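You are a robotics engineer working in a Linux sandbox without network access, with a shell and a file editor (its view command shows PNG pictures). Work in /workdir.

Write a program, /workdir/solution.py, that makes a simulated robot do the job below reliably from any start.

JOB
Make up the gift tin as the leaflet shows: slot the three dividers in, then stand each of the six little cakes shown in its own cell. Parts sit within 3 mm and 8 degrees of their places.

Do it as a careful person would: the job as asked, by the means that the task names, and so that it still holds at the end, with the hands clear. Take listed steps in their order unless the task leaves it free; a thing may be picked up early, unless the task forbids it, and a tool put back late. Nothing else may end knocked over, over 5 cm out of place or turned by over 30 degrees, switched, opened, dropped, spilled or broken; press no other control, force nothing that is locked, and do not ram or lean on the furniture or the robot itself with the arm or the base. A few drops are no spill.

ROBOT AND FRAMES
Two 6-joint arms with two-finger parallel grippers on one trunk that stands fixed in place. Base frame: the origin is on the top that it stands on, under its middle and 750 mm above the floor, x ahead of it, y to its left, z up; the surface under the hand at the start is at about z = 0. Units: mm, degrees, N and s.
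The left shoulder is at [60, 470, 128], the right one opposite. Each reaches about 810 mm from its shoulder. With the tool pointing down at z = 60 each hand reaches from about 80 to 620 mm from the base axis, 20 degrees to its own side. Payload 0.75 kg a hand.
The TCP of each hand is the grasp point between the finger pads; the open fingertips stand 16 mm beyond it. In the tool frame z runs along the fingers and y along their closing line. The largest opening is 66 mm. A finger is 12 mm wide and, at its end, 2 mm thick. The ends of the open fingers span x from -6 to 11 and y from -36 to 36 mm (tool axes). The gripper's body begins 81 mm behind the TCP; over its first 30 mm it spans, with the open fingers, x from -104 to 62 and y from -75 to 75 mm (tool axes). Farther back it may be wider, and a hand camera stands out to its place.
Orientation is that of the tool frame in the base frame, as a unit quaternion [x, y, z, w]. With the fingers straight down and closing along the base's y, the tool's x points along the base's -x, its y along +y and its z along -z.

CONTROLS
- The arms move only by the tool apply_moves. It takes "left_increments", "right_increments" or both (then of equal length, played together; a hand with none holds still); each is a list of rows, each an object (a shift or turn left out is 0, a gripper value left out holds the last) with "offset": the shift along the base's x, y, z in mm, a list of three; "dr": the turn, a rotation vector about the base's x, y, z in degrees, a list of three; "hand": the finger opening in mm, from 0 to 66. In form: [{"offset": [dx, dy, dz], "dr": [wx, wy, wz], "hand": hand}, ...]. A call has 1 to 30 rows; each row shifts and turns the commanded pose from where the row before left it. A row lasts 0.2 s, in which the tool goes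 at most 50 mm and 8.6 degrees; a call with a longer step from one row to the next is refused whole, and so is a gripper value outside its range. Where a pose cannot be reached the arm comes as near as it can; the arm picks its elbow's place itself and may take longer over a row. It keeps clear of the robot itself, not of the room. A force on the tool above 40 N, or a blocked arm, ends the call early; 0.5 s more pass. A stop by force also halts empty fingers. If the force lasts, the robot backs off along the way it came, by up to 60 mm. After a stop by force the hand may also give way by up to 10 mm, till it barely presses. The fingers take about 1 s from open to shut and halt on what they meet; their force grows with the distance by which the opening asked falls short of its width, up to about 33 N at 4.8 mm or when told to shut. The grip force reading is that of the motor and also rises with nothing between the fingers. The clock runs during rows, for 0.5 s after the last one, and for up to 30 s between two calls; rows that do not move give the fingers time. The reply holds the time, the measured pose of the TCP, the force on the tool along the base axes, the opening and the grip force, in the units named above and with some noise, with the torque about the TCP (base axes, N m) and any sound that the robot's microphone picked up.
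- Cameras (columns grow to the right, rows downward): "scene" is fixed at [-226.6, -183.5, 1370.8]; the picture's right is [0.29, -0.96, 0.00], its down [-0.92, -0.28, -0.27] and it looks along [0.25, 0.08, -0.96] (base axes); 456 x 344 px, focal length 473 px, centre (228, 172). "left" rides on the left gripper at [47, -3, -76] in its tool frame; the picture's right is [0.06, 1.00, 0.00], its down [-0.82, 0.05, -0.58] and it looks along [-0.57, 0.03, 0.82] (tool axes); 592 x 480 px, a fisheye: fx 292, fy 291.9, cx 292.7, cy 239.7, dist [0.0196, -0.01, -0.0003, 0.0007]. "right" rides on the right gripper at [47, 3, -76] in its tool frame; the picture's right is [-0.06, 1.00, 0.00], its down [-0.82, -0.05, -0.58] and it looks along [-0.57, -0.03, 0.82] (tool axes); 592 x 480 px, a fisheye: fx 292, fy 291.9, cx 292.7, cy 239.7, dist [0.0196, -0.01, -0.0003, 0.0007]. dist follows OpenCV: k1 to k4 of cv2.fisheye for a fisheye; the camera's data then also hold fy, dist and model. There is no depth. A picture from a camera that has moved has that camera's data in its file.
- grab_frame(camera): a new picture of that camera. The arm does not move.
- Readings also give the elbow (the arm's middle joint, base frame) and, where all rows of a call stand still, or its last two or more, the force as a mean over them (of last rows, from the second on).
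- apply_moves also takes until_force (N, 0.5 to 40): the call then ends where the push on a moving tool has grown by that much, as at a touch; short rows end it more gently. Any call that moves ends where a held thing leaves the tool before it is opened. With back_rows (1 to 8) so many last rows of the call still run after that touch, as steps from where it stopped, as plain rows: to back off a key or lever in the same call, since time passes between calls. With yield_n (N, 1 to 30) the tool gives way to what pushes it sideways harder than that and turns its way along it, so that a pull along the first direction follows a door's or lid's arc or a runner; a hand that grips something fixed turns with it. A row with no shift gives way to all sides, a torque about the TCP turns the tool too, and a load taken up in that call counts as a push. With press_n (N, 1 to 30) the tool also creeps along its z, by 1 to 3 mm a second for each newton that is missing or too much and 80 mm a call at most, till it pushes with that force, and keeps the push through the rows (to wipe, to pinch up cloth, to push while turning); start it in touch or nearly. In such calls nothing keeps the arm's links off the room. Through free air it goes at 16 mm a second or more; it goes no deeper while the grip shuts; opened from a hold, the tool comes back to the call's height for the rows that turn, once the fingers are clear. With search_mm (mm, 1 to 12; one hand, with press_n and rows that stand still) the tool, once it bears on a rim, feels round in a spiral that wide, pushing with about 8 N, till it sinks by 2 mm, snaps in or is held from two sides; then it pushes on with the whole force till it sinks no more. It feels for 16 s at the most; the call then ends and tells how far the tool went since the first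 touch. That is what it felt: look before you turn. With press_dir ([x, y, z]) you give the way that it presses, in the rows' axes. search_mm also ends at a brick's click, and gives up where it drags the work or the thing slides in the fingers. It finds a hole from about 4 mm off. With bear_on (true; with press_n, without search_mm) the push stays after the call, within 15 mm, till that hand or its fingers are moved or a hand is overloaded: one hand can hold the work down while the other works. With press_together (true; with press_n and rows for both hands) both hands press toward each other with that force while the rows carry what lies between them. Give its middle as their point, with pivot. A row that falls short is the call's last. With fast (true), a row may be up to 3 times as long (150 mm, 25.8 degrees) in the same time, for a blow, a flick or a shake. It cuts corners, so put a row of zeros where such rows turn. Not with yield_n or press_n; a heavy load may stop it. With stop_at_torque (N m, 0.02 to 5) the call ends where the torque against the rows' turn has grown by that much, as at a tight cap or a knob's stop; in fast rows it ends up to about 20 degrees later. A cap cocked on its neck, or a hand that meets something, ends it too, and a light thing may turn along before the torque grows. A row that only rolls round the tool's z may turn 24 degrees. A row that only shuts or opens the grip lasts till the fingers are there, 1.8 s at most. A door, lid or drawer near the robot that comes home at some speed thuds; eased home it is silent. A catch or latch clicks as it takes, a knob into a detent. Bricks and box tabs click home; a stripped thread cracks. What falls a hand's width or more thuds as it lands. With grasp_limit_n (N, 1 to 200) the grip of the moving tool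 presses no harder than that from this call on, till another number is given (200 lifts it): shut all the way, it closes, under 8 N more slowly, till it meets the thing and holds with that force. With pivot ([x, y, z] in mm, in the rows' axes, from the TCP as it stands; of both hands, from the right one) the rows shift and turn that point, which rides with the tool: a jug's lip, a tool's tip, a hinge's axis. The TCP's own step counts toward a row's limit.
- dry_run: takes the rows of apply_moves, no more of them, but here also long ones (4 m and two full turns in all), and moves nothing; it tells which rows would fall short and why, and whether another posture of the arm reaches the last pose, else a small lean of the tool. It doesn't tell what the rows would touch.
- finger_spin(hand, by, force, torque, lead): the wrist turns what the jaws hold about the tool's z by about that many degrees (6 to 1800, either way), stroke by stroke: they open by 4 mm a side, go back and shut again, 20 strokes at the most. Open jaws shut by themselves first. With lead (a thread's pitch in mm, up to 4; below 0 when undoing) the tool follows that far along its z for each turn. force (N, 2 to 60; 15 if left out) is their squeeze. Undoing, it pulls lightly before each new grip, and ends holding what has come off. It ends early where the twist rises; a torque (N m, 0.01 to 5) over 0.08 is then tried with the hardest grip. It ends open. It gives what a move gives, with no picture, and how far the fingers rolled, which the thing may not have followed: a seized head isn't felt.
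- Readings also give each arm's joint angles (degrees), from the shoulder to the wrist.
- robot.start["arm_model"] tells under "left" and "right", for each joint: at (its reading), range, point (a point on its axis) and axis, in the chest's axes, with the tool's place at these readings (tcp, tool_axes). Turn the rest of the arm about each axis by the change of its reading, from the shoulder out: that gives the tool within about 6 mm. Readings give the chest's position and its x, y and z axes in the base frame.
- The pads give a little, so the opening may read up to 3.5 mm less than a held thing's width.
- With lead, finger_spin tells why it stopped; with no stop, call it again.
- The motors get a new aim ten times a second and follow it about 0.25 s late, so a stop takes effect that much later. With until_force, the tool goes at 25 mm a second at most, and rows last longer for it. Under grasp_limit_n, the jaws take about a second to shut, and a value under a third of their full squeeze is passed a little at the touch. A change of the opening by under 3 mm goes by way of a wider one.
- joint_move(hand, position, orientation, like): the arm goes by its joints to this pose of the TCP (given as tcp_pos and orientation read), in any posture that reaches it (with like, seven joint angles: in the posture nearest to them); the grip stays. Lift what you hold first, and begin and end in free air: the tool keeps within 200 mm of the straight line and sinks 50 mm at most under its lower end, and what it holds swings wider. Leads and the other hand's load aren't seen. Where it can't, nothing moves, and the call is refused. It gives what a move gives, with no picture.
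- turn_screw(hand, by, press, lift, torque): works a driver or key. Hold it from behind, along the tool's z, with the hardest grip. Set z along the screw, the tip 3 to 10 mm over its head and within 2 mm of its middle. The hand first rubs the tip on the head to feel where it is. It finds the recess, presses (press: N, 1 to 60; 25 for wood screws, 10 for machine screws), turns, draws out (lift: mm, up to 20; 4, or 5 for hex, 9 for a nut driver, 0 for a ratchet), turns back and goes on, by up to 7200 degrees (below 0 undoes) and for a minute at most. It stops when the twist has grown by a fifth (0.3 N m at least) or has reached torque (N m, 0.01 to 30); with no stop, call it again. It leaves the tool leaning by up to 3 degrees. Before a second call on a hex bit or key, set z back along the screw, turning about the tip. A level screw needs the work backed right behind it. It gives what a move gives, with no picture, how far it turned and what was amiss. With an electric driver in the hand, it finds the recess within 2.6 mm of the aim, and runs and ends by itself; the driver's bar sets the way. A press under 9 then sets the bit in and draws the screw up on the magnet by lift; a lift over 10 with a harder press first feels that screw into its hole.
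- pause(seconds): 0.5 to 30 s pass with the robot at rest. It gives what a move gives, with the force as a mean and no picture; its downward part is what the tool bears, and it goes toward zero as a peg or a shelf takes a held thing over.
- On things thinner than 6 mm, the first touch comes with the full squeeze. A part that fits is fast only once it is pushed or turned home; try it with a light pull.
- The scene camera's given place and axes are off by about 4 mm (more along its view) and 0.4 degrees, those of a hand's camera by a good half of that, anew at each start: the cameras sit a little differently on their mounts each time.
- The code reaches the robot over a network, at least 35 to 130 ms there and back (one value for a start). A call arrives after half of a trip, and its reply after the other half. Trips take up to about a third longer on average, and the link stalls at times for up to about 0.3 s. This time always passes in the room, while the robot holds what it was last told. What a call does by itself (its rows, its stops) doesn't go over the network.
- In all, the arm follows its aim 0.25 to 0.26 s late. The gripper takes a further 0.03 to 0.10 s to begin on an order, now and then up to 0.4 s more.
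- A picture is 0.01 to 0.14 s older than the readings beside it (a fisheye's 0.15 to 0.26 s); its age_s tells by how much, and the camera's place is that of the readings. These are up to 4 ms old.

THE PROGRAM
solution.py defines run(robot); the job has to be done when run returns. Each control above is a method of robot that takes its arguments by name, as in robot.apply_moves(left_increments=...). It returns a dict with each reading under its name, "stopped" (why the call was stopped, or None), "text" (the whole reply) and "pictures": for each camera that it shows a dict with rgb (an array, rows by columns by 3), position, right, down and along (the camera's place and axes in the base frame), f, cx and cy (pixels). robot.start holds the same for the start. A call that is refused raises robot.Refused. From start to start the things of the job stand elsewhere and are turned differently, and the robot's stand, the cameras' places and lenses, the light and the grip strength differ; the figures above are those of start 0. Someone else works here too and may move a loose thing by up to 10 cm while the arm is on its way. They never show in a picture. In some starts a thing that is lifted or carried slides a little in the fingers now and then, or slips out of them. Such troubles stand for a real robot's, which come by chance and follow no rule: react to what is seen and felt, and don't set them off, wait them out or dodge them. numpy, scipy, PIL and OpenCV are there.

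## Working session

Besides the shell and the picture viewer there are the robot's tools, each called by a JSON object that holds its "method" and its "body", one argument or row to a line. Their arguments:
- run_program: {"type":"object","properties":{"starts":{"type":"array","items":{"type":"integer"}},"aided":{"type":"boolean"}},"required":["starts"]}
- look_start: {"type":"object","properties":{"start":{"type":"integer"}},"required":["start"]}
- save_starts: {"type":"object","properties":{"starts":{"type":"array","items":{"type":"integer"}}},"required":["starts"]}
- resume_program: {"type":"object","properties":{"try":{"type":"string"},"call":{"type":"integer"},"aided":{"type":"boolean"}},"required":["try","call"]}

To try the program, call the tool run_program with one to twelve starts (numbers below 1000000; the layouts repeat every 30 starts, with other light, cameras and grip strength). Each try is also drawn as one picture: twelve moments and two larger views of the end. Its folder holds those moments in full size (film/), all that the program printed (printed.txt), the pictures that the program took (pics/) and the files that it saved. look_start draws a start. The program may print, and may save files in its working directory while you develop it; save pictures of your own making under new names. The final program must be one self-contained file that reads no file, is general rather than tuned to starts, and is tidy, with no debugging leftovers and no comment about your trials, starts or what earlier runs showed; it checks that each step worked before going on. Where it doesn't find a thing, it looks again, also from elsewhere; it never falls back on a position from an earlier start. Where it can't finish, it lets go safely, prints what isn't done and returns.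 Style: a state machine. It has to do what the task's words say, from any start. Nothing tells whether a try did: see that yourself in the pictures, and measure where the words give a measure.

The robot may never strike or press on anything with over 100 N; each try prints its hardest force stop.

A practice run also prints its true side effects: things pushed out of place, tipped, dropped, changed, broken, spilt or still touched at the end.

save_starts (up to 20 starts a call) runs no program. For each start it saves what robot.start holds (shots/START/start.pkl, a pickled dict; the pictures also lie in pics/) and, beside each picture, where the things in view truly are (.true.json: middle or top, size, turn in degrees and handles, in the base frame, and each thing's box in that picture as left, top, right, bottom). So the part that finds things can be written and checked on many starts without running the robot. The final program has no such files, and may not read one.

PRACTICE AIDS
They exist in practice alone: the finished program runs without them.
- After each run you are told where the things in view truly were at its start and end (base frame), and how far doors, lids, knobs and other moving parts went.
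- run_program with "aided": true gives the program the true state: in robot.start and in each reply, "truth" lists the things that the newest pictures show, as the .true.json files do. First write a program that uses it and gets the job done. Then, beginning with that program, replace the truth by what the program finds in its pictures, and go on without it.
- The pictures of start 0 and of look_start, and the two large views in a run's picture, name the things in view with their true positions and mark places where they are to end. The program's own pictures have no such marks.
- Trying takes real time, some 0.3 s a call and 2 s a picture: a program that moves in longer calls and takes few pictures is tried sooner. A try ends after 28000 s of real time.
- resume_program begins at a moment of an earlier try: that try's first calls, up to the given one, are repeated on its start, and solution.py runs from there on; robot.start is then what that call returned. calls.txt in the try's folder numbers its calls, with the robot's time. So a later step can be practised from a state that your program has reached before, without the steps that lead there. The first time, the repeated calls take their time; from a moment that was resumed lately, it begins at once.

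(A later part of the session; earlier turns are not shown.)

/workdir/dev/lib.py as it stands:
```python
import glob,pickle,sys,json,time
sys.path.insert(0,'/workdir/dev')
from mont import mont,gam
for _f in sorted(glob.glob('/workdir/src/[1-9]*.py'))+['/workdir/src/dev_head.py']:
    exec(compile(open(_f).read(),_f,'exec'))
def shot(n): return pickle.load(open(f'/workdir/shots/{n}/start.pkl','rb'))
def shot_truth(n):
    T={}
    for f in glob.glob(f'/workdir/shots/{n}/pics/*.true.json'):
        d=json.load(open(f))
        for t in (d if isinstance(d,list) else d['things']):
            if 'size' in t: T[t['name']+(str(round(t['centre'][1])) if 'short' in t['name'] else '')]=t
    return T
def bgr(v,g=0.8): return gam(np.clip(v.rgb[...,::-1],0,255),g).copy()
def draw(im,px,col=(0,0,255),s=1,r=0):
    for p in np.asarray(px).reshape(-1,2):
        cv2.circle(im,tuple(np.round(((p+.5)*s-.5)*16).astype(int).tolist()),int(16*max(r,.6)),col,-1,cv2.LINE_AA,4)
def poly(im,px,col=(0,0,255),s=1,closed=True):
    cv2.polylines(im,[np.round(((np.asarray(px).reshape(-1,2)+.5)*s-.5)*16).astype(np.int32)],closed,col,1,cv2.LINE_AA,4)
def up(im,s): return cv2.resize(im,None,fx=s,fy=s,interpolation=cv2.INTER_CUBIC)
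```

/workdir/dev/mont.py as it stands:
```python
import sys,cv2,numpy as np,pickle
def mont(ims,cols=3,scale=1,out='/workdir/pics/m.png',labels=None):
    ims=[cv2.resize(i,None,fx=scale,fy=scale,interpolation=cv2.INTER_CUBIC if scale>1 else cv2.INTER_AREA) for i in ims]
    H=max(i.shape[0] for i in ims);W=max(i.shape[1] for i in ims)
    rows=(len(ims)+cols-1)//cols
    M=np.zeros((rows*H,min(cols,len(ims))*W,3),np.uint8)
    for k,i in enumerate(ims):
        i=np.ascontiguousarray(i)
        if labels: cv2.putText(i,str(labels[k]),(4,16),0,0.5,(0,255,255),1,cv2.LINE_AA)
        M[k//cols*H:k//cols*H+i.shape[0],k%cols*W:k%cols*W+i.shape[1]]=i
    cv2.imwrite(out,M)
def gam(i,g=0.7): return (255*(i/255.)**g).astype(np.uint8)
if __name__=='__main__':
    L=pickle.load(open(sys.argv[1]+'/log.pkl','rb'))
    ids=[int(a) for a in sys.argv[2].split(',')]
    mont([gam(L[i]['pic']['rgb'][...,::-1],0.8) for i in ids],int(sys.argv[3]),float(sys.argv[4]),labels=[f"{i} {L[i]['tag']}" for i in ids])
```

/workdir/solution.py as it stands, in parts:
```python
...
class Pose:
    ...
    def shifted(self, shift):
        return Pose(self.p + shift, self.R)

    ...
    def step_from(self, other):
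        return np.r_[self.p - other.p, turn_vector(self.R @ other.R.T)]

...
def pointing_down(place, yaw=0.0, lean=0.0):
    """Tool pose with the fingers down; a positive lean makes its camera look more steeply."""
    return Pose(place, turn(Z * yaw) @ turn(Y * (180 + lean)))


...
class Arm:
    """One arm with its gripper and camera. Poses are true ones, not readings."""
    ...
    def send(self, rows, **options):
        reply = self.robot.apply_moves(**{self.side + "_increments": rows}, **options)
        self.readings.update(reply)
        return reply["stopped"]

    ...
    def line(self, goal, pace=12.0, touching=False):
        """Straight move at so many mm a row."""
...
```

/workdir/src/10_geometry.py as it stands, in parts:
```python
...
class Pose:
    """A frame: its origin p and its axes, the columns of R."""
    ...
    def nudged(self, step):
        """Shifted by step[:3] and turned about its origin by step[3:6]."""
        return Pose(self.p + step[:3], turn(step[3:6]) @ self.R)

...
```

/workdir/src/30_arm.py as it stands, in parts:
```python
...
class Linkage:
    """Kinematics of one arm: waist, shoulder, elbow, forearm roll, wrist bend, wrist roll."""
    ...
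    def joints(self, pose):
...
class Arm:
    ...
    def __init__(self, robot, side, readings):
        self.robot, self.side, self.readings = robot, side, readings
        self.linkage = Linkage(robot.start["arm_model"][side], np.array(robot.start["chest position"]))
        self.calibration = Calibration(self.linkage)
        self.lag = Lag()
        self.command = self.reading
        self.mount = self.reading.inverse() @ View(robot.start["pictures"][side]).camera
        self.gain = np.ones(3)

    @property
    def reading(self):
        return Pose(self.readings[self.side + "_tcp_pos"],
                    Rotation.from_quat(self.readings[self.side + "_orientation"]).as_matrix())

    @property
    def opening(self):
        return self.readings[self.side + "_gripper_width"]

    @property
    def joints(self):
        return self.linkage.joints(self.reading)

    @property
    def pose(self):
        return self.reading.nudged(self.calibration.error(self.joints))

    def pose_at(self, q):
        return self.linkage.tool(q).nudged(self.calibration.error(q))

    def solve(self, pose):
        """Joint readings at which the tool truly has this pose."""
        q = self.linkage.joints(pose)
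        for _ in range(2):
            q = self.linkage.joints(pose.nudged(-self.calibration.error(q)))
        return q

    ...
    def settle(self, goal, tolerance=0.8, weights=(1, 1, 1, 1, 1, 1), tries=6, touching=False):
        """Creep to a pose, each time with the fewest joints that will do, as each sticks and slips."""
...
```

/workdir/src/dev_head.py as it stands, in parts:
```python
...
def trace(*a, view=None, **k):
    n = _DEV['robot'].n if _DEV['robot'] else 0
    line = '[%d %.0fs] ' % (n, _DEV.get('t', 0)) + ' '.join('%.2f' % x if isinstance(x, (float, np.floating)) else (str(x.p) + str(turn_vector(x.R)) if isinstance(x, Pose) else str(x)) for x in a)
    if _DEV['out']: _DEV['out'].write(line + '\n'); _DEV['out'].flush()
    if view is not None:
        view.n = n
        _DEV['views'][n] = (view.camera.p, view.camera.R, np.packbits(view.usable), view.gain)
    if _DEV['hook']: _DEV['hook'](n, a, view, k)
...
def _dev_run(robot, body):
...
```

View /workdir/pics/m.png

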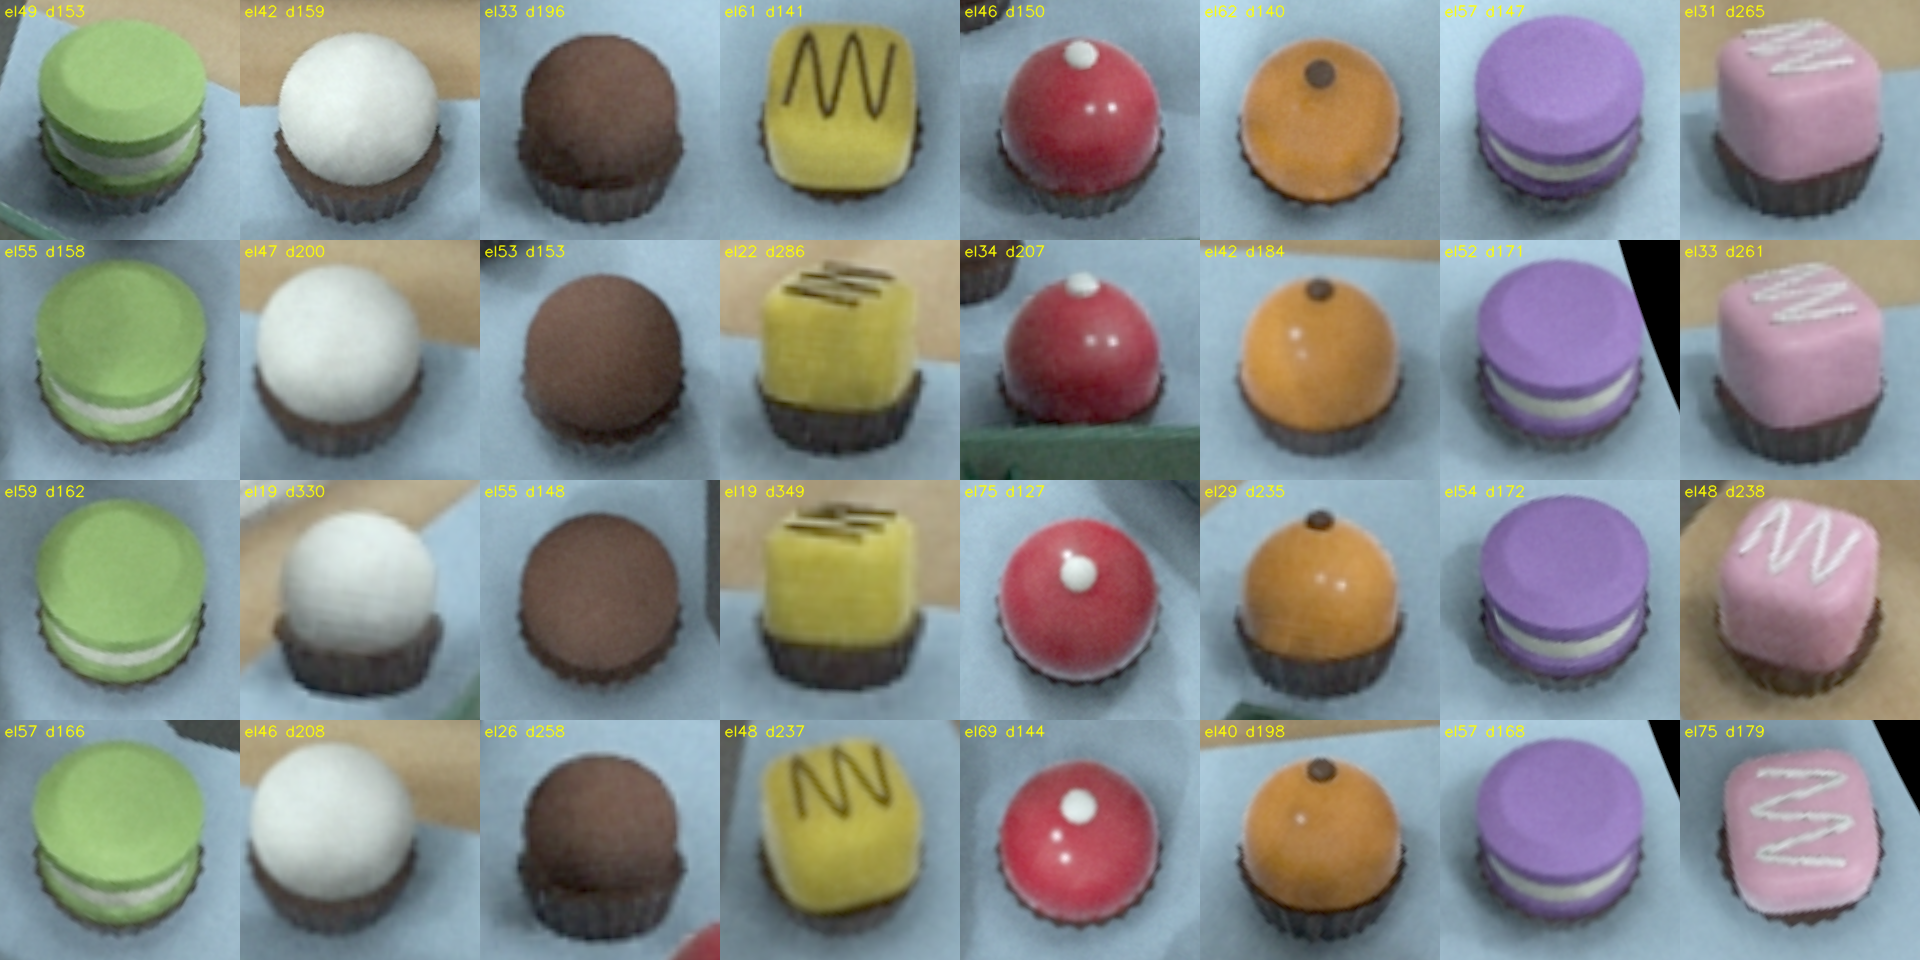

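```bash
cd /workdir && grep -v TRUE runs/006_start21/trace.txt | cut -c1-170; cat > dev/a.py <<'E'
from lib import *
C,V=pickle.load(open('/workdir/runs/006_start21/calls.pkl','rb'))
st=C[0][2];lk=Linkage(st['arm_model']['left'],np.array(st['chest position']))
def rd(r): return Pose(r['left_tcp_pos'],Rotation.from_quat(r['left_orientation']).as_matrix())
cmd=rd(st);q0=lk.joints(cmd);c0=q0
for i,(n,k,r) in enumerate(C):
    if n=='apply_moves' and 'left_increments' in k:
        for row in k['left_increments']: cmd=cmd.nudged(np.r_[row.get('offset',[0,0,0]),row.get('dr',[0,0,0])])
        q=lk.joints(rd(r));c=lk.joints(cmd)
        if 30<i<52 or 60<i<85: print(i,len(k['left_increments']),'dc',c-c0,'dq',q-q0,'lag',c-q)
        q0,c0=q,c
E
cd dev; python a.py
```

```text
[2 2s] mount True [ 47.    -3.53 -79.14][-28.15 -26.44  83.6 ]
[4 4s] mount True [ 45.69   5.39 -78.33][-26.88 -28.54  90.17]
[6 8s] look right [ 2.87  1.18  1.99 -2.31 -3.42  4.69] [112 136 249 343]
[8 10s] look right [ 1.48  0.61 -0.46  0.21 -0.11  0.14] [ 89 105 199 257]
[10 12s] look left [-2.8   4.12  2.19  0.77  0.9  -0.87] [53 53 65 72]
[13 16s] look left [ 0.17  0.58  0.13 -0.26  0.14  0.34] [20 20 37 63]
[16 19s] settle True 3 [-0.39 -0.14  0.14  0.05 -0.43 -0.02]
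[17 19s] look left [ 0.38  0.23  0.06 -0.09  0.08  0.19] [20 20 43 64]
[18 21s] after line [-1.02  0.3  -0.96 -0.27  0.1   0.06]
[20 23s] settle True 2 [-0.63 -0.29  0.25 -0.15  0.1  -0.17]
[21 23s] look left [ 0.25  0.15 -0.48  0.02  0.09  0.12] [14 15 36 39]
[22 23s] look right [-0.07 -0.   -0.39 -0.08  0.03  0.01] [ 89 105 181 256]
[23 25s] grip 1.20 26.00
[24 25s] look left [ 0.94 -0.26 -0.24  0.16  0.22  0.15] [22 23 66 70]
[25 25s] look right [-0.02 -0.04 -0.04 -0.02  0.    0.01] [ 89 105 183 256]
[27 28s] look left [ 1.41 -0.4  -0.38  0.12  0.08  0.24] [ 24  25  99 120]
[28 28s] look right [ 0.06 -0.12  0.09 -0.    0.01 -0.  ] [ 64 105 184 256]
[31 34s] look left [ 2.24  0.84 -0.01  0.11  0.01  0.42] [ 30  30  89 121]
[38 41s] settle False 6 [ 0.15 -0.3   0.5  -0.37 -0.17  0.23]
[39 41s] look left [-0.21 -0.11  0.11  0.03  0.09 -0.09] [ 27  27  81 110]
[47 50s] settle True 8 [ 0.21 -0.29 -0.05 -0.16  0.02 -0.04]
[48 50s] look left [ 0.21 -0.17  0.01  0.03  0.05 -0.04] [ 24  26  82 111]
[49 50s] look right [ 0.22  0.98  0.04  0.1   0.13 -0.22] [ 34  77 197 342]
[50 51s] after line [-0.58  1.34 -2.51  0.31  0.16  0.14] [0.1, -1.1, 4.0]
[51 51s] look left [ 0.2   0.09 -0.01  0.07  0.01 -0.05] [ 26  26  80 108]
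[52 53s] after line [-0.34  1.42 -1.59  0.52  0.09 -0.02] [-1.5, 1.7, 2.3]
[53 53s] look left [ 0.11  0.14 -0.08  0.07 -0.02 -0.06] [ 24  24  80 106]
[54 54s] after line [-0.73  1.53 -2.82  0.49  0.1  -0.  ] [-0.1, -0.7, 4.5]
[55 54s] look left [-0.18 -0.04 -0.06 -0.01 -0.01 -0.04] [ 23  24  77 102]
[56 56s] after line [-0.44  1.58 -2.05  0.49  0.27  0.15] [-0.2, -0.8, 2.6]
[57 56s] look left [-0.41  0.02  0.02 -0.02  0.06  0.1 ] [22 24 70 96]
[58 57s] after line [-0.43  1.47 -1.25  0.34  0.25  0.09] [0.0, -2.1, 3.0]
[59 57s] look left [-0.35  0.02 -0.02 -0.05  0.06  0.04] [19 23 62 90]
[60 57s] look right [-0.1  -0.67 -0.23  0.02 -0.07  0.1 ] [ 31  77 210 342]
[64 62s] look left [-0.57 -0.26 -0.01  0.    0.    0.04] [ 76  88 165 208]
[65 62s] look right [-0.08 -0.46 -0.17 -0.01  0.06  0.08] [ 52  79 264 342]
[66 64s] after line [-1.19  1.6   0.36  0.15 -0.01  0.09]
[76 74s] settle False 10 [-0.2   0.81 -0.47  0.08 -0.25  0.02]
[77 75s] after line [-1.01 -0.02  0.75 -0.27 -0.09  0.02]
[85 83s] settle True 8 [-0.2   0.19 -0.06 -0.35 -0.17 -0.06]
[86 84s] after line [ 0.91 -0.59 -1.3  -0.1  -0.25  0.02]
[91 89s] settle True 5 [ 0.05 -0.41 -0.15  0.14  0.16  0.01]
[92 90s] after line [ 1.43 -0.09 -3.18  0.22  0.24  0.02]
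[102 100s] settle False 10 [-0.25  0.9  -0.65  0.21  0.57  0.  ]
[103 101s] after line [-1.06  0.94 -3.64  0.13  0.49 -0.16]
[109 107s] settle True 6 [ 0.1  -0.34 -0.08 -0.11  0.24  0.01]
[110 108s] after line [ 0.68 -0.53  0.47 -0.01 -0.17  0.01]
[112 110s] settle True 2 [ 0.06 -0.14  0.39  0.15 -0.01  0.01]
[113 112s] after line [-0.94 -0.    0.98 -0.1  -0.09  0.01]
[122 120s] settle True 9 [-0.15  0.3  -0.13 -0.02 -0.17  0.01]
[123 122s] after line [ 1.27  0.95  0.64 -0.02 -0.17  0.02]
[133 132s] settle False 10 [ 0.2  -0.48 -0.45 -0.43  0.23  0.01]
[133 132s] [[ 0.5   0.28]
 [-1.11  0.64]
 [ 0.61  0.23]
 [-1.23  0.06]
 [-0.95  0.05]
 [ 0.78  0.19]]
[134 132s] real 90.68 cpu 3.16
32 3 dc [ 0.64 -1.68  4.15 -1.44 -4.25  1.32] dq [ 0.63 -0.09  3.17 -1.47 -4.03  0.93] lag [ 0.73 -1.77  0.9  -1.32 -1.23  0.89]
33 2 dc [-0.28 -0.2  -0.49  0.21  0.11 -0.78] dq [-0.04 -0.2  -0.02  0.23  0.14 -0.42] lag [ 0.5  -1.78  0.43 -1.33 -1.26  0.54]
34 2 dc [-0.04  0.65 -0.81  0.04  0.58  0.2 ] dq [ 0.04  0.   -0.06 -0.15 -0.01  0.07] lag [ 0.42 -1.13 -0.33 -1.15 -0.67  0.67]
35 2 dc [ 0.04  0.   -0.09 -0.08  0.16  0.07] dq [ 0.   -0.03 -0.06  0.    0.09 -0.  ] lag [ 0.45 -1.1  -0.36 -1.22 -0.6   0.74]
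36 2 dc [ 0.   -0.03  0.03  0.    0.   -0.  ] dq [-0.05 -0.02 -0.03  0.11  0.01 -0.07] lag [ 0.5  -1.11 -0.3  -1.33 -0.61  0.81]
37 2 dc [-0.05 -0.02  0.59  0.11 -0.29  0.37] dq [ 0.06 -0.05  0.09 -0.08 -0.25  0.24] lag [ 0.39 -1.08  0.2  -1.14 -0.64  0.94]
38 2 dc [ 0.06 -0.05 -0.51 -0.08  0.31 -0.66] dq [ 0.01  0.08 -0.17 -0.1   0.49 -0.3 ] lag [ 0.44 -1.21 -0.13 -1.12 -0.83  0.57]
40 2 dc [ 0.01  0.08  1.2  -0.1  -0.58  0.76] dq [-0.03 -0.05  0.21  0.07 -0.31  0.28] lag [ 0.48 -1.07  0.85 -1.29 -1.1   1.05]
41 2 dc [-0.03 -0.05  0.13  0.07 -0.17 -0.29] dq [-0.01 -0.04  0.43  0.15 -0.31  0.04] lag [ 0.47 -1.08  0.56 -1.37 -0.95  0.72]
42 2 dc [-0.01 -0.04 -0.91 -0.14  0.09  0.04] dq [ 0.05 -0.05  0.06 -0.15 -0.07  0.08] lag [ 0.41 -1.07 -0.41 -1.35 -0.79  0.67]
43 2 dc [ 0.05 -0.05  0.04 -0.14 -0.07  0.08] dq [-0.02  0.12 -0.42  0.11  0.27 -0.05] lag [ 0.47 -1.24  0.05 -1.61 -1.13  0.8 ]
44 2 dc [-0.02  0.12  0.25  0.    0.18 -0.05] dq [ 0.02 -0.02 -0.03 -0.33  0.17  0.01] lag [ 0.44 -1.1   0.33 -1.27 -1.12  0.74]
45 2 dc [ 0.02 -0.02  0.56  0.28 -0.32  0.01] dq [ 0.02  0.01 -0.03  0.11 -0.01 -0.01] lag [ 0.43 -1.13  0.93 -1.1  -1.43  0.76]
46 2 dc [ 0.02  0.01 -0.   -0.15 -0.17 -0.01] dq [-0.04  0.06  0.08  0.06 -0.65 -0.05] lag [ 0.49 -1.19  0.85 -1.31 -0.95  0.8 ]
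47 2 dc [-0.04  0.06 -0.54  0.06  0.3  -0.05] dq [ 0.05 -0.19  0.34 -0.14  0.15  0.09] lag [ 0.4  -0.93 -0.03 -1.1  -0.8   0.67]
50 3 dc [ 0.03  0.85  1.09  0.04 -1.17 -0.25] dq [-0.01  0.04  0.23  0.06 -0.78 -0.18] lag [ 0.44 -0.12  0.83 -1.13 -1.19  0.6 ]
61 2 dc [0. 0. 0. 0. 0. 0.] dq [-0.1   0.01  0.04  0.16  0.02 -0.14] lag [ 0.22 -0.14  0.56 -1.33 -0.9   0.91]
62 7 dc [ 0.56 -3.34 -5.34 -0.11  6.98  0.3 ] dq [-0.01 -1.76 -4.49  0.03  6.61 -0.09] lag [ 0.79 -1.73 -0.29 -1.48 -0.53  1.3 ]
63 2 dc [0. 0. 0. 0. 0. 0.] dq [ 0.06  0.07 -0.59 -0.    0.52  0.22] lag [ 0.73 -1.8   0.3  -1.47 -1.05  1.08]
66 3 dc [-0.8  -0.72  1.38  0.   -0.04 -0.75] dq [-0.33 -0.61  0.63 -0.03 -0.13 -0.4 ] lag [ 0.25 -1.91  1.05 -1.44 -0.96  0.74]
67 2 dc [ 0.24  0.78 -0.75  0.46  0.74  0.2 ] dq [-0.   -0.03  0.15  0.19  0.06  0.04] lag [ 0.5  -1.09  0.15 -1.17 -0.28  0.89]
68 2 dc [-0.   -0.03 -0.43 -0.1   0.3   0.04] dq [-0.01 -0.09  0.1   0.01  0.35 -0.02] lag [ 0.51 -1.03 -0.38 -1.28 -0.33  0.95]
69 2 dc [-0.01 -0.09  0.61  0.01 -0.38 -0.02] dq [-0.01  0.09 -0.2  -0.03  0.37 -0.01] lag [ 0.51 -1.22  0.44 -1.24 -1.08  0.94]
70 2 dc [-0.01  0.09 -0.01 -0.03  0.04 -0.01] dq [ 0.   -0.05  0.04 -0.07  0.15  0.02] lag [ 0.5  -1.08  0.39 -1.2  -1.19  0.92]
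71 2 dc [ 0.   -0.05  0.04 -0.07 -0.17  0.02] dq [-0.03 -0.1   0.13  0.07 -0.18 -0.04] lag [ 0.53 -1.03  0.3  -1.34 -1.18  0.98]
72 2 dc [-0.03 -0.1   0.13  0.07 -0.23 -0.04] dq [ 0.01  0.06 -0.05 -0.01 -0.73 -0.14] lag [ 0.48 -1.18  0.48 -1.26 -0.68  1.07]
73 2 dc [ 0.01  0.06 -0.05 -0.01  0.25  0.29] dq [ 0.02 -0.05  0.02 -0.15  0.32  0.53] lag [ 0.48 -1.08  0.41 -1.12 -0.76  0.84]
74 2 dc [ 0.02 -0.05  0.02  0.12 -0.07 -0.66] dq [ 0.03  0.12 -0.24  0.12  0.44 -0.31] lag [ 0.46 -1.25  0.67 -1.12 -1.27  0.49]
75 2 dc [ 0.03  0.12 -0.02 -0.15  0.12  0.27] dq [-0.02 -0.1   0.16  0.07 -0.21 -0.03] lag [ 0.52 -1.02  0.49 -1.34 -0.95  0.79]
76 2 dc [-0.02 -0.1   0.01  0.07 -0.18 -0.03] dq [ 0.01 -0.02  0.01 -0.01 -0.36  0.01] lag [ 0.49 -1.11  0.48 -1.26 -0.76  0.75]
77 3 dc [ 0.84 -1.36  1.75 -0.38 -0.84  0.9 ] dq [ 0.48 -0.43  0.93 -0.3  -0.27  0.54] lag [ 0.85 -2.04  1.3  -1.34 -1.33  1.11]
78 2 dc [-0.31  0.75 -1.17  0.45  0.7  -0.32] dq [ 0.01  0.07 -0.13  0.37  0.05  0.11] lag [ 0.53 -1.36  0.25 -1.26 -0.68  0.68]
79 2 dc [ 0.01  0.07 -0.13 -0.28  0.16 -0.3 ] dq [ 0.03 -0.06  0.06 -0.29  0.22 -0.08] lag [ 0.51 -1.23  0.06 -1.25 -0.74  0.46]
80 2 dc [ 0.03 -0.06  0.55 -0.   -0.39  0.33] dq [ 0.04  0.06 -0.18 -0.08 -0.1   0.05] lag [ 0.51 -1.35  0.79 -1.17 -1.03  0.74]
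81 2 dc [ 0.04  0.06 -0.03 -0.08  0.38  0.05] dq [-0.05 -0.13  0.22  0.   -0.1  -0.21] lag [ 0.6  -1.16  0.55 -1.26 -0.55  1.  ]
82 2 dc [-0.05 -0.13  0.09  0.27 -0.27  0.32] dq [ 0.03  0.06 -0.13  0.08  0.29  0.34] lag [ 0.51 -1.35  0.76 -1.06 -1.1   0.98]
83 2 dc [ 0.03  0.06 -0.13 -0.19  0.2  -0.47] dq [-0.01 -0.05  0.06 -0.11  0.02 -0.07] lag [ 0.56 -1.24  0.57 -1.14 -0.93  0.59]
84 2 dc [-0.01 -0.05  0.06  0.14 -0.21  0.3 ] dq [-0.01 -0.02  0.04 -0.01 -0.38  0.08] lag [ 0.55 -1.27  0.59 -1.   -0.75  0.81]
```

```bash
cd /workdir && cat > src/exp2.py <<'E'
def body(robot):
    readings=dict(robot.start);L,R=Arm(robot,'left',readings),Arm(robot,'right',readings)
    R.line(pointing_down((250,-400,200)),40)
    def go(a,goal,n=1,wait=0,**k):
        s=goal.step_from(a.command);a.command=goal
        a.send([{'offset':(s[:3]/n).tolist(),'dr':(s[3:]/n).tolist()}]*n+[{'offset':[0,0,0]}]*wait,**k);show(a,'move')
    def show(a,tag):
        trace(tag,'t %.1f'%readings['time_s'],'err',a.command.step_from(a.reading),'lag',a.linkage.joints(a.command)-a.joints,'q',np.delete(readings['left_joint angles'],2))
    for P in ((290,5,110),(200,170,110)):
        g=pointing_down(P)
        go(L,g,15)
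        for i in range(8): readings.update(robot.pause(seconds=.5));show(L,'paus')
        for i in range(4): go(L,g)
        for d in ((0,0,-3),(0,0,-3),(0,2,0),(0,-2,0),(2,0,0),(0,0,6)):
            g=g.shifted(d);trace('step',d);go(L,g)
            for i in range(5): readings.update(robot.pause(seconds=.5));show(L,'paus')
            readings.update(robot.pause(seconds=5));show(L,'pau5')
            for i in range(2): go(L,g)
            go(L,g,1,20)
def run(robot): _dev_run(robot,body)
E
cat src/[1-4]*.py src/dev_head.py src/exp2.py > solution.py
```

```text
(no output)
```

{"method": "run_program", "body": {
  "starts": [21],
  "aided": true
}}

```text
start 21: the program ran to its end; ended at 251 s after 147 calls; force stops 0; side effects: none; picture: runs/007_start21/film.png
truly, at the start (base frame, mm): long divider middle [290.0, 170.0, 21.0], turned -180.0 degrees; short divider middle [290.0, 220.0, 21.0], turned -180.0 degrees; short divider middle [290.0, 270.0, 21.0], turned -180.0 degrees; pink fondant cake middle [128.0, -4.0, 16.0], turned 126.0 degrees; chocolate truffle middle [290.0, -140.0, 25.0], turned 81.0 degrees; green macaron middle [362.0, -206.0, 23.0], turned 81.0 degrees; lemon fondant cake middle [362.0, -272.0, 24.0], turned 90.0 degrees; raspberry dome middle [149.0, -169.0, 20.0], turned -96.0 degrees; coconut ball middle [311.0, -202.0, 25.0], turned 8.0 degrees; apricot dome middle [362.0, -140.0, 24.0], turned 72.0 degrees; gift tin middle [290.0, 5.0, 22.0], turned -90.0 degrees; purple macaron middle [218.0, -140.0, 23.0], turned 90.0 degrees; blue pastry board middle [290.0, 5.0, 9.0], turned -90.0 degrees; gift tin leaflet middle [556.0, 35.0, 133.0], turned -95.0 degrees
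truly, at the end (base frame, mm): long divider middle [290.0, 170.0, 21.0], turned -180.0 degrees; short divider middle [290.0, 220.0, 21.0], turned -180.0 degrees; short divider middle [290.0, 270.0, 21.0], turned -180.0 degrees; pink fondant cake middle [128.0, -4.0, 16.0], turned 126.0 degrees; chocolate truffle middle [290.0, -140.0, 25.0], turned 81.0 degrees; green macaron middle [362.0, -206.0, 23.0], turned 81.0 degrees; lemon fondant cake middle [362.0, -272.0, 24.0], turned 90.0 degrees; raspberry dome middle [149.0, -169.0, 20.0], turned -96.0 degrees; coconut ball middle [311.0, -202.0, 25.0], turned 8.0 degrees; gift tin middle [290.0, 5.0, 22.0], turned -90.0 degrees; blue pastry board middle [290.0, 5.0, 9.0], turned -90.0 degrees; purple macaron middle [218.0, -140.0, 23.0], turned 90.0 degrees; apricot dome middle [362.0, -140.0, 24.0], turned 72.0 degrees; gift tin leaflet middle [556.0, 35.0, 133.0], turned -95.0 degrees
```

```bash
cd /workdir && head -68 runs/007_start21/trace.txt | cut -d']' -f2- | sed 's/  */ /g; s/\[ /[/g' | awk '{$2="";print}' | cut -c1-150
```

```text
move  5.6 err [0.4 -5.5 0.2 -0.46 0.11 -0.23] lag [0.11 0.92 -1.64 0.31 0.36 -0.15] q [63.6 33.9 62.7 -0.3 83.7 63.7]
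paus  6.7 err [0.2 -5. 0.2 -0.34 0.23 -0.23] lag [0.09 0.92 -1.64 0.36 0.51 -0.18] q [63.6 33.9 62.7 -0.3 83.6 63.8]
paus  7.8 err [0.3 -5.1 0.3 -0.34 0.23 -0.23] lag [0.08 0.95 -1.71 0.36 0.55 -0.19] q [63.6 33.9 62.7 -0.3 83.6 63.8]
paus  8.8 err [0.3 -4.9 0.3 -0.34 0.23 -0.23] lag [0.07 0.91 -1.63 0.36 0.52 -0.2 ] q [63.6 33.9 62.6 -0.3 83.6 63.8]
paus  9.9 err [0.3 -4.8 0.3 -0.34 0.34 -0.23] lag [0.03 0.93 -1.67 0.46 0.58 -0.25] q [63.6 33.9 62.6 -0.3 83.6 63.8]
paus  11.0 err [0.4 -4.7 0.3 -0.34 0.34 -0.23] lag [0.01 0.92 -1.65 0.46 0.58 -0.27] q [63.6 33.9 62.6 -0.3 83.6 63.8]
paus  12.1 err [0.4 -4.6 0.3 -0.23 0.34 -0.23] lag [0.03 0.98 -1.76 0.41 0.72 -0.25] q [63.6 34. 62.6 -0.3 83.6 63.8]
paus  13.2 err [0.4 -4.3 0.1 -0.23 0.34 -0.23] lag [0.01 0.92 -1.62 0.41 0.64 -0.26] q [63.6 34. 62.6 -0.3 83.6 63.8]
paus  14.2 err [0.4 -4.2 0.1 -0.23 0.34 -0.23] lag [0.01 0.9 -1.58 0.41 0.63 -0.27] q [63.6 34. 62.5 -0.3 83.6 63.8]
move  15.0 err [0.5 -4.1 0.1 -0.23 0.34 -0.23] lag [-0.01 0.89 -1.57 0.41 0.62 -0.28] q [63.7 34. 62.5 -0.3 83.6 63.8]
move  15.8 err [0.5 -4. 0.2 -0.23 0.34 -0.23] lag [-0.01 0.87 -1.54 0.41 0.62 -0.29] q [63.7 34. 62.5 -0.3 83.6 63.8]
move  16.6 err [0.5 -3.9 0.2 -0.23 0.34 -0.23] lag [-0.02 0.85 -1.51 0.41 0.61 -0.29] q [63.7 34. 62.5 -0.3 83.6 63.8]
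move  17.4 err [0.5 -3.9 0.2 -0.23 0.34 -0.23] lag [-0.02 0.85 -1.51 0.41 0.61 -0.29] q [63.7 34. 62.5 -0.3 83.6 63.8]
step  0, -3)
move  18.2 err [0. -2.2 -2.5 0.23 0.46 -0.23] lag [-0.01 0.88 -1.05 0.31 0.58 -0.28] q [63.7 34. 62.5 -0.3 83.1 63.8]
paus  19.3 err [0. -2. -2.3 0.34 0.46 -0.23] lag [-0. 0.92 -1.16 0.26 0.75 -0.26] q [63.7 34. 62.5 -0.3 83. 63.8]
paus  20.4 err [0.1 -2.1 -2.1 0.34 0.46 -0.23] lag [-0.01 0.95 -1.24 0.26 0.8 -0.27] q [63.7 34. 62.5 -0.3 83. 63.8]
paus  21.5 err [-0.2 -2.2 -2.2 0.23 0.46 -0.11] lag [0.01 0.85 -1.06 0.31 0.61 -0.14] q [63.7 34.1 62.5 -0.3 83. 63.8]
paus  22.5 err [-0.2 -2.2 -2. 0.23 0.46 -0.11] lag [0.01 0.85 -1.09 0.31 0.65 -0.14] q [63.7 34.1 62.6 -0.3 83. 63.8]
paus  23.6 err [-0.1 -2.2 -1.8 0.23 0.46 -0.11] lag [-0. 0.85 -1.14 0.31 0.69 -0.15] q [63.7 34.1 62.6 -0.3 83. 63.8]
pau5  29.2 err [0.5 -2.1 -0.9 0.11 0.46 -0.11] lag [-0.09 0.79 -1.19 0.36 0.71 -0.24] q [63.7 34.2 62.6 -0.3 83. 63.9]
move  30.0 err [0.5 -2.1 -0.8 0.11 0.46 -0.11] lag [-0.09 0.78 -1.21 0.36 0.73 -0.24] q [63.7 34.2 62.6 -0.3 83. 63.9]
move  30.8 err [0.5 -2.2 -0.7 0.11 0.46 -0.11] lag [-0.08 0.8 -1.26 0.36 0.76 -0.24] q [63.7 34.2 62.6 -0.4 83. 63.9]
move  35.6 err [0.6 -2.3 -0.1 0. 0.34 -0.11] lag [-0.07 0.69 -1.18 0.31 0.64 -0.22] q [63.8 34.2 62.6 -0.4 83. 63.9]
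step  0, -3)
move  36.4 err [0. -1.3 -3.1 0.23 0.57 -0.11] lag [-0.1 0.75 -0.71 0.42 0.42 -0.26] q [63.8 34.2 62.6 -0.4 82.6 63.9]
paus  37.5 err [0. -1.3 -2.9 0.23 0.57 -0.11] lag [-0.1 0.74 -0.74 0.42 0.45 -0.26] q [63.8 34.2 62.7 -0.4 82.6 63.9]
paus  38.5 err [0.1 -1.4 -2.6 0.23 0.57 -0.11] lag [-0.1 0.77 -0.84 0.42 0.53 -0.27] q [63.8 34.2 62.7 -0.4 82.6 63.9]
paus  39.6 err [0.2 -1.3 -2.4 0.23 0.57 -0.11] lag [-0.12 0.75 -0.85 0.42 0.55 -0.28] q [63.8 34.3 62.7 -0.4 82.6 63.9]
paus  40.7 err [0.2 -1.4 -2.2 0.23 0.46 -0.11] lag [-0.07 0.73 -0.84 0.31 0.52 -0.22] q [63.8 34.3 62.7 -0.4 82.6 63.9]
paus  41.8 err [0.3 -1.4 -2. 0.23 0.46 -0.11] lag [-0.08 0.73 -0.88 0.31 0.56 -0.23] q [63.8 34.3 62.8 -0.4 82.6 63.9]
pau5  47.4 err [0.3 -1.8 -1.1 0.11 0.57 -0.11] lag [-0.12 0.74 -1.08 0.47 0.69 -0.3 ] q [63.8 34.3 62.8 -0.4 82.6 63.9]
move  48.2 err [0.4 -1.9 -1. 0.11 0.57 -0.11] lag [-0.13 0.77 -1.15 0.47 0.73 -0.3 ] q [63.8 34.3 62.8 -0.4 82.6 63.9]
move  49.0 err [0.4 -1.9 -0.9 0. 0.57 -0.11] lag [-0.15 0.69 -1.02 0.52 0.59 -0.33] q [63.8 34.4 62.8 -0.4 82.6 63.9]
move  53.7 err [0.9 -1.7 -0.2 0. 0.57 -0.11] lag [-0.2 0.67 -1.13 0.52 0.71 -0.39] q [63.8 34.4 62.9 -0.4 82.6 63.9]
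step  2, 0)
move  54.5 err [1.3 -0.9 2. -0.23 0.34 -0.11] lag [-0.24 0.22 -0.77 0.41 0.49 -0.41] q [63.8 34.4 63.3 -0.4 82.3 63.9]
paus  55.6 err [1.3 -1. 2.1 -0.23 0.34 -0.11] lag [-0.24 0.24 -0.82 0.41 0.53 -0.41] q [63.8 34.4 63.4 -0.4 82.3 63.9]
paus  56.7 err [1.4 -1.1 2.3 -0.23 0.34 -0.11] lag [-0.24 0.26 -0.9 0.41 0.58 -0.41] q [63.8 34.4 63.4 -0.4 82.3 63.9]
paus  57.8 err [1.4 -1.2 2.4 -0.34 0.34 -0.11] lag [-0.26 0.2 -0.81 0.46 0.45 -0.44] q [63.8 34.4 63.4 -0.4 82.3 63.9]
paus  58.9 err [1.4 -1.3 2.5 -0.34 0.34 -0.11] lag [-0.25 0.21 -0.86 0.46 0.48 -0.43] q [63.8 34.4 63.4 -0.4 82.3 63.9]
paus  59.9 err [1.5 -1. 2.9 -0.34 0.34 -0.11] lag [-0.28 0.15 -0.82 0.46 0.51 -0.46] q [63.8 34.4 63.5 -0.4 82.3 63.9]
pau5  65.5 err [1.5 -1.3 3.2 -0.34 0.34 -0.11] lag [-0.26 0.2 -0.97 0.46 0.61 -0.44] q [63.8 34.4 63.6 -0.4 82.3 63.9]
move  66.3 err [1.6 -1.4 3.3 -0.34 0.34 -0.11] lag [-0.27 0.23 -1.04 0.46 0.65 -0.45] q [63.8 34.4 63.6 -0.4 82.3 63.9]
move  67.1 err [1.6 -1.4 3.3 -0.34 0.34 -0.11] lag [-0.27 0.23 -1.04 0.46 0.65 -0.45] q [63.8 34.4 63.6 -0.4 82.3 63.9]
move  71.9 err [1.5 -1.6 3.3 -0.34 0.23 -0.11] lag [-0.21 0.22 -1.02 0.36 0.59 -0.37] q [63.8 34.4 63.6 -0.4 82.3 63.9]
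step  -2, 0)
move  72.7 err [1.6 -3.8 3.3 -0.46 0.23 -0.11] lag [-0.13 0.62 -1.71 0.41 0.78 -0.3 ] q [63.8 34.4 63.6 -0.4 82.4 63.9]
paus  73.8 err [1.6 -3.9 2.9 -0.46 0.23 -0.11] lag [-0.13 0.65 -1.69 0.41 0.73 -0.3 ] q [63.8 34.4 63.5 -0.4 82.5 63.9]
paus  74.8 err [1.6 -3.8 2.8 -0.46 0.23 -0.11] lag [-0.13 0.63 -1.64 0.41 0.7 -0.3 ] q [63.8 34.4 63.5 -0.3 82.5 63.9]
paus  75.9 err [1.6 -3.9 2.9 -0.46 0.23 -0.11] lag [-0.13 0.65 -1.69 0.41 0.73 -0.3 ] q [63.8 34.4 63.5 -0.3 82.5 63.9]
paus  77.0 err [1.6 -3.8 2.8 -0.34 0.23 -0.11] lag [-0.11 0.72 -1.79 0.36 0.86 -0.27] q [63.8 34.4 63.4 -0.3 82.5 63.9]
paus  78.1 err [1.5 -3.7 2.8 -0.34 0.23 -0.11] lag [-0.11 0.69 -1.73 0.36 0.84 -0.27] q [63.8 34.4 63.4 -0.3 82.5 63.9]
pau5  83.7 err [1.3 -3.1 2.4 -0.34 0.23 -0.11] lag [-0.12 0.55 -1.42 0.36 0.66 -0.28] q [63.8 34.5 63.3 -0.3 82.5 63.9]
move  84.5 err [1.2 -3. 2.4 -0.34 0.23 -0.11] lag [-0.11 0.52 -1.37 0.36 0.64 -0.27] q [63.8 34.5 63.3 -0.3 82.5 63.9]
move  85.3 err [1.2 -3. 2.3 -0.34 0.34 -0.11] lag [-0.15 0.57 -1.43 0.46 0.7 -0.33] q [63.8 34.5 63.2 -0.3 82.5 63.9]
move  90.1 err [1.1 -2.8 2.3 -0.34 0.34 -0.11] lag [-0.15 0.51 -1.34 0.46 0.67 -0.33] q [63.8 34.5 63.2 -0.3 82.5 63.9]
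step  0, 0)
move  90.8 err [3.3 -3.1 2.2 -0.34 0.23 -0.11] lag [-0.31 0.77 -1.77 0.36 0.79 -0.48] q [63.8 34.5 63.2 -0.3 82.6 63.9]
paus  91.9 err [3.2 -3. 2.1 -0.34 0.23 -0.11] lag [-0.31 0.75 -1.7 0.36 0.75 -0.47] q [63.8 34.5 63.1 -0.3 82.6 63.9]
paus  93.0 err [3.1 -2.9 2.1 -0.34 0.23 -0.11] lag [-0.3 0.71 -1.65 0.36 0.73 -0.46] q [63.8 34.5 63.1 -0.3 82.6 63.9]
paus  94.1 err [3.1 -2.8 2. -0.34 0.23 -0.11] lag [-0.31 0.7 -1.6 0.36 0.69 -0.47] q [63.8 34.5 63.1 -0.3 82.6 63.9]
paus  95.2 err [3. -2.7 1.9 -0.34 0.23 -0.11] lag [-0.3 0.67 -1.53 0.36 0.65 -0.46] q [63.8 34.5 63. -0.3 82.6 63.9]
paus  96.3 err [2.9 -2.6 1.9 -0.34 0.23 -0.11] lag [-0.3 0.64 -1.47 0.36 0.63 -0.46] q [63.8 34.6 63. -0.3 82.7 63.9]
pau5  101.8 err [2.7 -2.6 1.5 -0.34 0.34 -0.11] lag [-0.32 0.67 -1.45 0.46 0.63 -0.49] q [63.8 34.6 62.9 -0.3 82.7 63.9]
move  102.6 err [2.6 -2.5 1.5 -0.34 0.34 -0.11] lag [-0.31 0.64 -1.4 0.46 0.6 -0.49] q [63.8 34.6 62.9 -0.3 82.7 63.9]
move  103.4 err [2.6 -2.5 1.5 -0.34 0.34 -0.11] lag [-0.31 0.64 -1.4 0.46 0.6 -0.49] q [63.8 34.6 62.8 -0.3 82.7 63.9]
move  108.2 err [2.4 -2.3 1.5 -0.34 0.34 -0.11] lag [-0.3 0.57 -1.29 0.46 0.56 -0.48] q [63.8 34.7 62.8 -0.3 82.7 63.9]
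```

```bash
cd /workdir && python - <<'E'
import re
s=open('src/30_arm.py').read()
s=s.replace('''        self.command = self.reading
        self.mount''','''        self.command = self.reading
        self.mount''')
s=s.replace('''    @property
    def reading(self):
        return Pose(self.readings[self.side + "_tcp_pos"],
                    Rotation.from_quat(self.readings[self.side + "_orientation"]).as_matrix())
''','''    @property
    def reading(self):
        return self.linkage.tool(self.joints)
''')
s=s.replace('''    def joints(self):
        return self.linkage.joints(self.reading)
''','''    def joints(self):
        """The joint readings, sharpened by the less coarsely rounded reading of the tool."""
        q = np.delete(self.readings[self.side + "_joint angles"], 2)
        tool = Pose(self.readings[self.side + "_tcp_pos"],
                    Rotation.from_quat(self.readings[self.side + "_orientation"]).as_matrix())
        jacobian = self.linkage.jacobian(q)
        miss = tool.step_from(self.linkage.tool(q))
        return q + np.linalg.solve(jacobian.T @ jacobian + 2 * np.eye(6), jacobian.T @ miss)
''')
open('src/30_arm.py','w').write(s)
E
cat > src/exp2.py <<'E'
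def body(robot):
    readings=dict(robot.start);L,R=Arm(robot,'left',readings),Arm(robot,'right',readings)
    R.line(pointing_down((250,-400,200)),40)
    rng=np.random.default_rng(1)
    for P,yaw in (((290,-25,110),0),((290,5,110),-90),((200,170,110),0)):
        g=pointing_down(P,yaw);L.line(g,30);trace('big',g.step_from(L.pose))
        for i in range(4):
            gg=g.shifted(rng.normal(size=3)*3);E=[]
            for j in range(4):
                L.line(gg,4);E.append(np.linalg.norm(gg.step_from(L.pose)))
            trace('lines',np.array(E),gg.step_from(L.pose))
        for i in range(3):
            gg=g.shifted(rng.normal(size=3)*3);E=[]
            for j in range(4):
                L.settle(gg,.01,tries=1);E.append(np.linalg.norm(gg.step_from(L.pose)))
            trace('settle',np.array(E),gg.step_from(L.pose))
        for z in (3,6,9,15,25):
            L.line(gg.shifted(-Z*z),3);trace('down',gg.shifted(-Z*z).step_from(L.pose))
        trace(L.lag.state.T.ravel(), L.joints-np.delete(readings['left_joint angles'],2))
def run(robot): _dev_run(robot,body)
E
cat src/[1-4]*.py src/dev_head.py src/exp2.py > solution.py
```

```text
(no output)
```

{"method": "run_program", "body": {
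  "starts": [21,5],
  "aided": true
}}

```text
start 21: the program ran to its end; ended at 120 s after 103 calls; force stops 0; side effects: none; picture: runs/008_start21/film.png
truly, at the start (base frame, mm): long divider middle [290.0, 170.0, 21.0], turned -180.0 degrees; short divider middle [290.0, 220.0, 21.0], turned -180.0 degrees; short divider middle [290.0, 270.0, 21.0], turned -180.0 degrees; pink fondant cake middle [128.0, -4.0, 16.0], turned 126.0 degrees; chocolate truffle middle [290.0, -140.0, 25.0], turned 81.0 degrees; green macaron middle [362.0, -206.0, 23.0], turned 81.0 degrees; lemon fondant cake middle [362.0, -272.0, 24.0], turned 90.0 degrees; raspberry dome middle [149.0, -169.0, 20.0], turned -96.0 degrees; coconut ball middle [311.0, -202.0, 25.0], turned 8.0 degrees; apricot dome middle [362.0, -140.0, 24.0], turned 72.0 degrees; gift tin middle [290.0, 5.0, 22.0], turned -90.0 degrees; purple macaron middle [218.0, -140.0, 23.0], turned 90.0 degrees; blue pastry board middle [290.0, 5.0, 9.0], turned -90.0 degrees; gift tin leaflet middle [556.0, 35.0, 133.0], turned -95.0 degrees
truly, at the end (base frame, mm): long divider middle [290.0, 170.0, 21.0], turned -180.0 degrees; short divider middle [290.0, 220.0, 21.0], turned -180.0 degrees; short divider middle [290.0, 270.0, 21.0], turned -180.0 degrees; pink fondant cake middle [128.0, -4.0, 16.0], turned 126.0 degrees; chocolate truffle middle [290.0, -140.0, 25.0], turned 81.0 degrees; green macaron middle [362.0, -206.0, 23.0], turned 81.0 degrees; lemon fondant cake middle [362.0, -272.0, 24.0], turned 90.0 degrees; raspberry dome middle [149.0, -169.0, 20.0], turned -96.0 degrees; coconut ball middle [311.0, -202.0, 25.0], turned 8.0 degrees; gift tin middle [290.0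, 5.0, 22.0], turned -90.0 degrees; blue pastry board middle [290.0, 5.0, 9.0], turned -90.0 degrees; purple macaron middle [218.0, -140.0, 23.0], turned 90.0 degrees; apricot dome middle [362.0, -140.0, 24.0], turned 72.0 degrees; gift tin leaflet middle [556.0, 35.0, 133.0], turned -95.0 degrees

start 5: the program ran to its end; ended at 120 s after 103 calls; force stops 0; side effects: none; picture: runs/008_start5/film.png
truly, at the start (base frame, mm): long divider middle [190.0, 170.0, 21.0], turned -180.0 degrees; short divider middle [190.0, 220.0, 21.0], turned -180.0 degrees; short divider middle [190.0, 270.0, 21.0], turned -180.0 degrees; pink fondant cake middle [293.0, -46.0, 24.0], turned 119.0 degrees; chocolate truffle middle [295.0, 29.0, 25.0], turned 20.0 degrees; green macaron middle [262.0, -206.0, 23.0], turned 81.0 degrees; lemon fondant cake middle [204.0, -200.0, 24.0], turned -158.0 degrees; raspberry dome middle [69.0, -104.0, 24.0], turned 87.0 degrees; coconut ball middle [190.0, -272.0, 25.0], turned 99.0 degrees; apricot dome middle [262.0, -140.0, 24.0], turned 72.0 degrees; gift tin leaflet middle [457.0, 64.0, 133.0], turned -87.0 degrees; gift tin middle [190.0, 5.0, 22.0], turned -90.0 degrees; blue pastry board middle [190.0, 5.0, 9.0], turned -90.0 degrees; purple macaron middle [118.0, -140.0, 23.0], turned 90.0 degrees
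truly, at the end (base frame, mm): long divider middle [190.0, 170.0, 21.0], turned -180.0 degrees; short divider middle [190.0, 220.0, 21.0], turned -180.0 degrees; short divider middle [190.0, 270.0, 21.0], turned -180.0 degrees; pink fondant cake middle [293.0, -46.0, 24.0], turned 119.0 degrees; chocolate truffle middle [295.0, 29.0, 25.0], turned 20.0 degrees; green macaron middle [262.0, -206.0, 23.0], turned 81.0 degrees; lemon fondant cake middle [204.0, -200.0, 24.0], turned -158.0 degrees; raspberry dome middle [69.0, -104.0, 24.0], turned 87.0 degrees; coconut ball middle [190.0, -272.0, 25.0], turned 99.0 degrees; gift tin middle [190.0, 5.0, 22.0], turned -90.0 degrees; blue pastry board middle [190.0, 5.0, 9.0], turned -90.0 degrees; gift tin leaflet middle [457.0, 64.0, 133.0], turned -87.0 degrees; apricot dome middle [262.0, -140.0, 24.0], turned 72.0 degrees; purple macaron middle [118.0, -140.0, 23.0], turned 90.0 degrees
```

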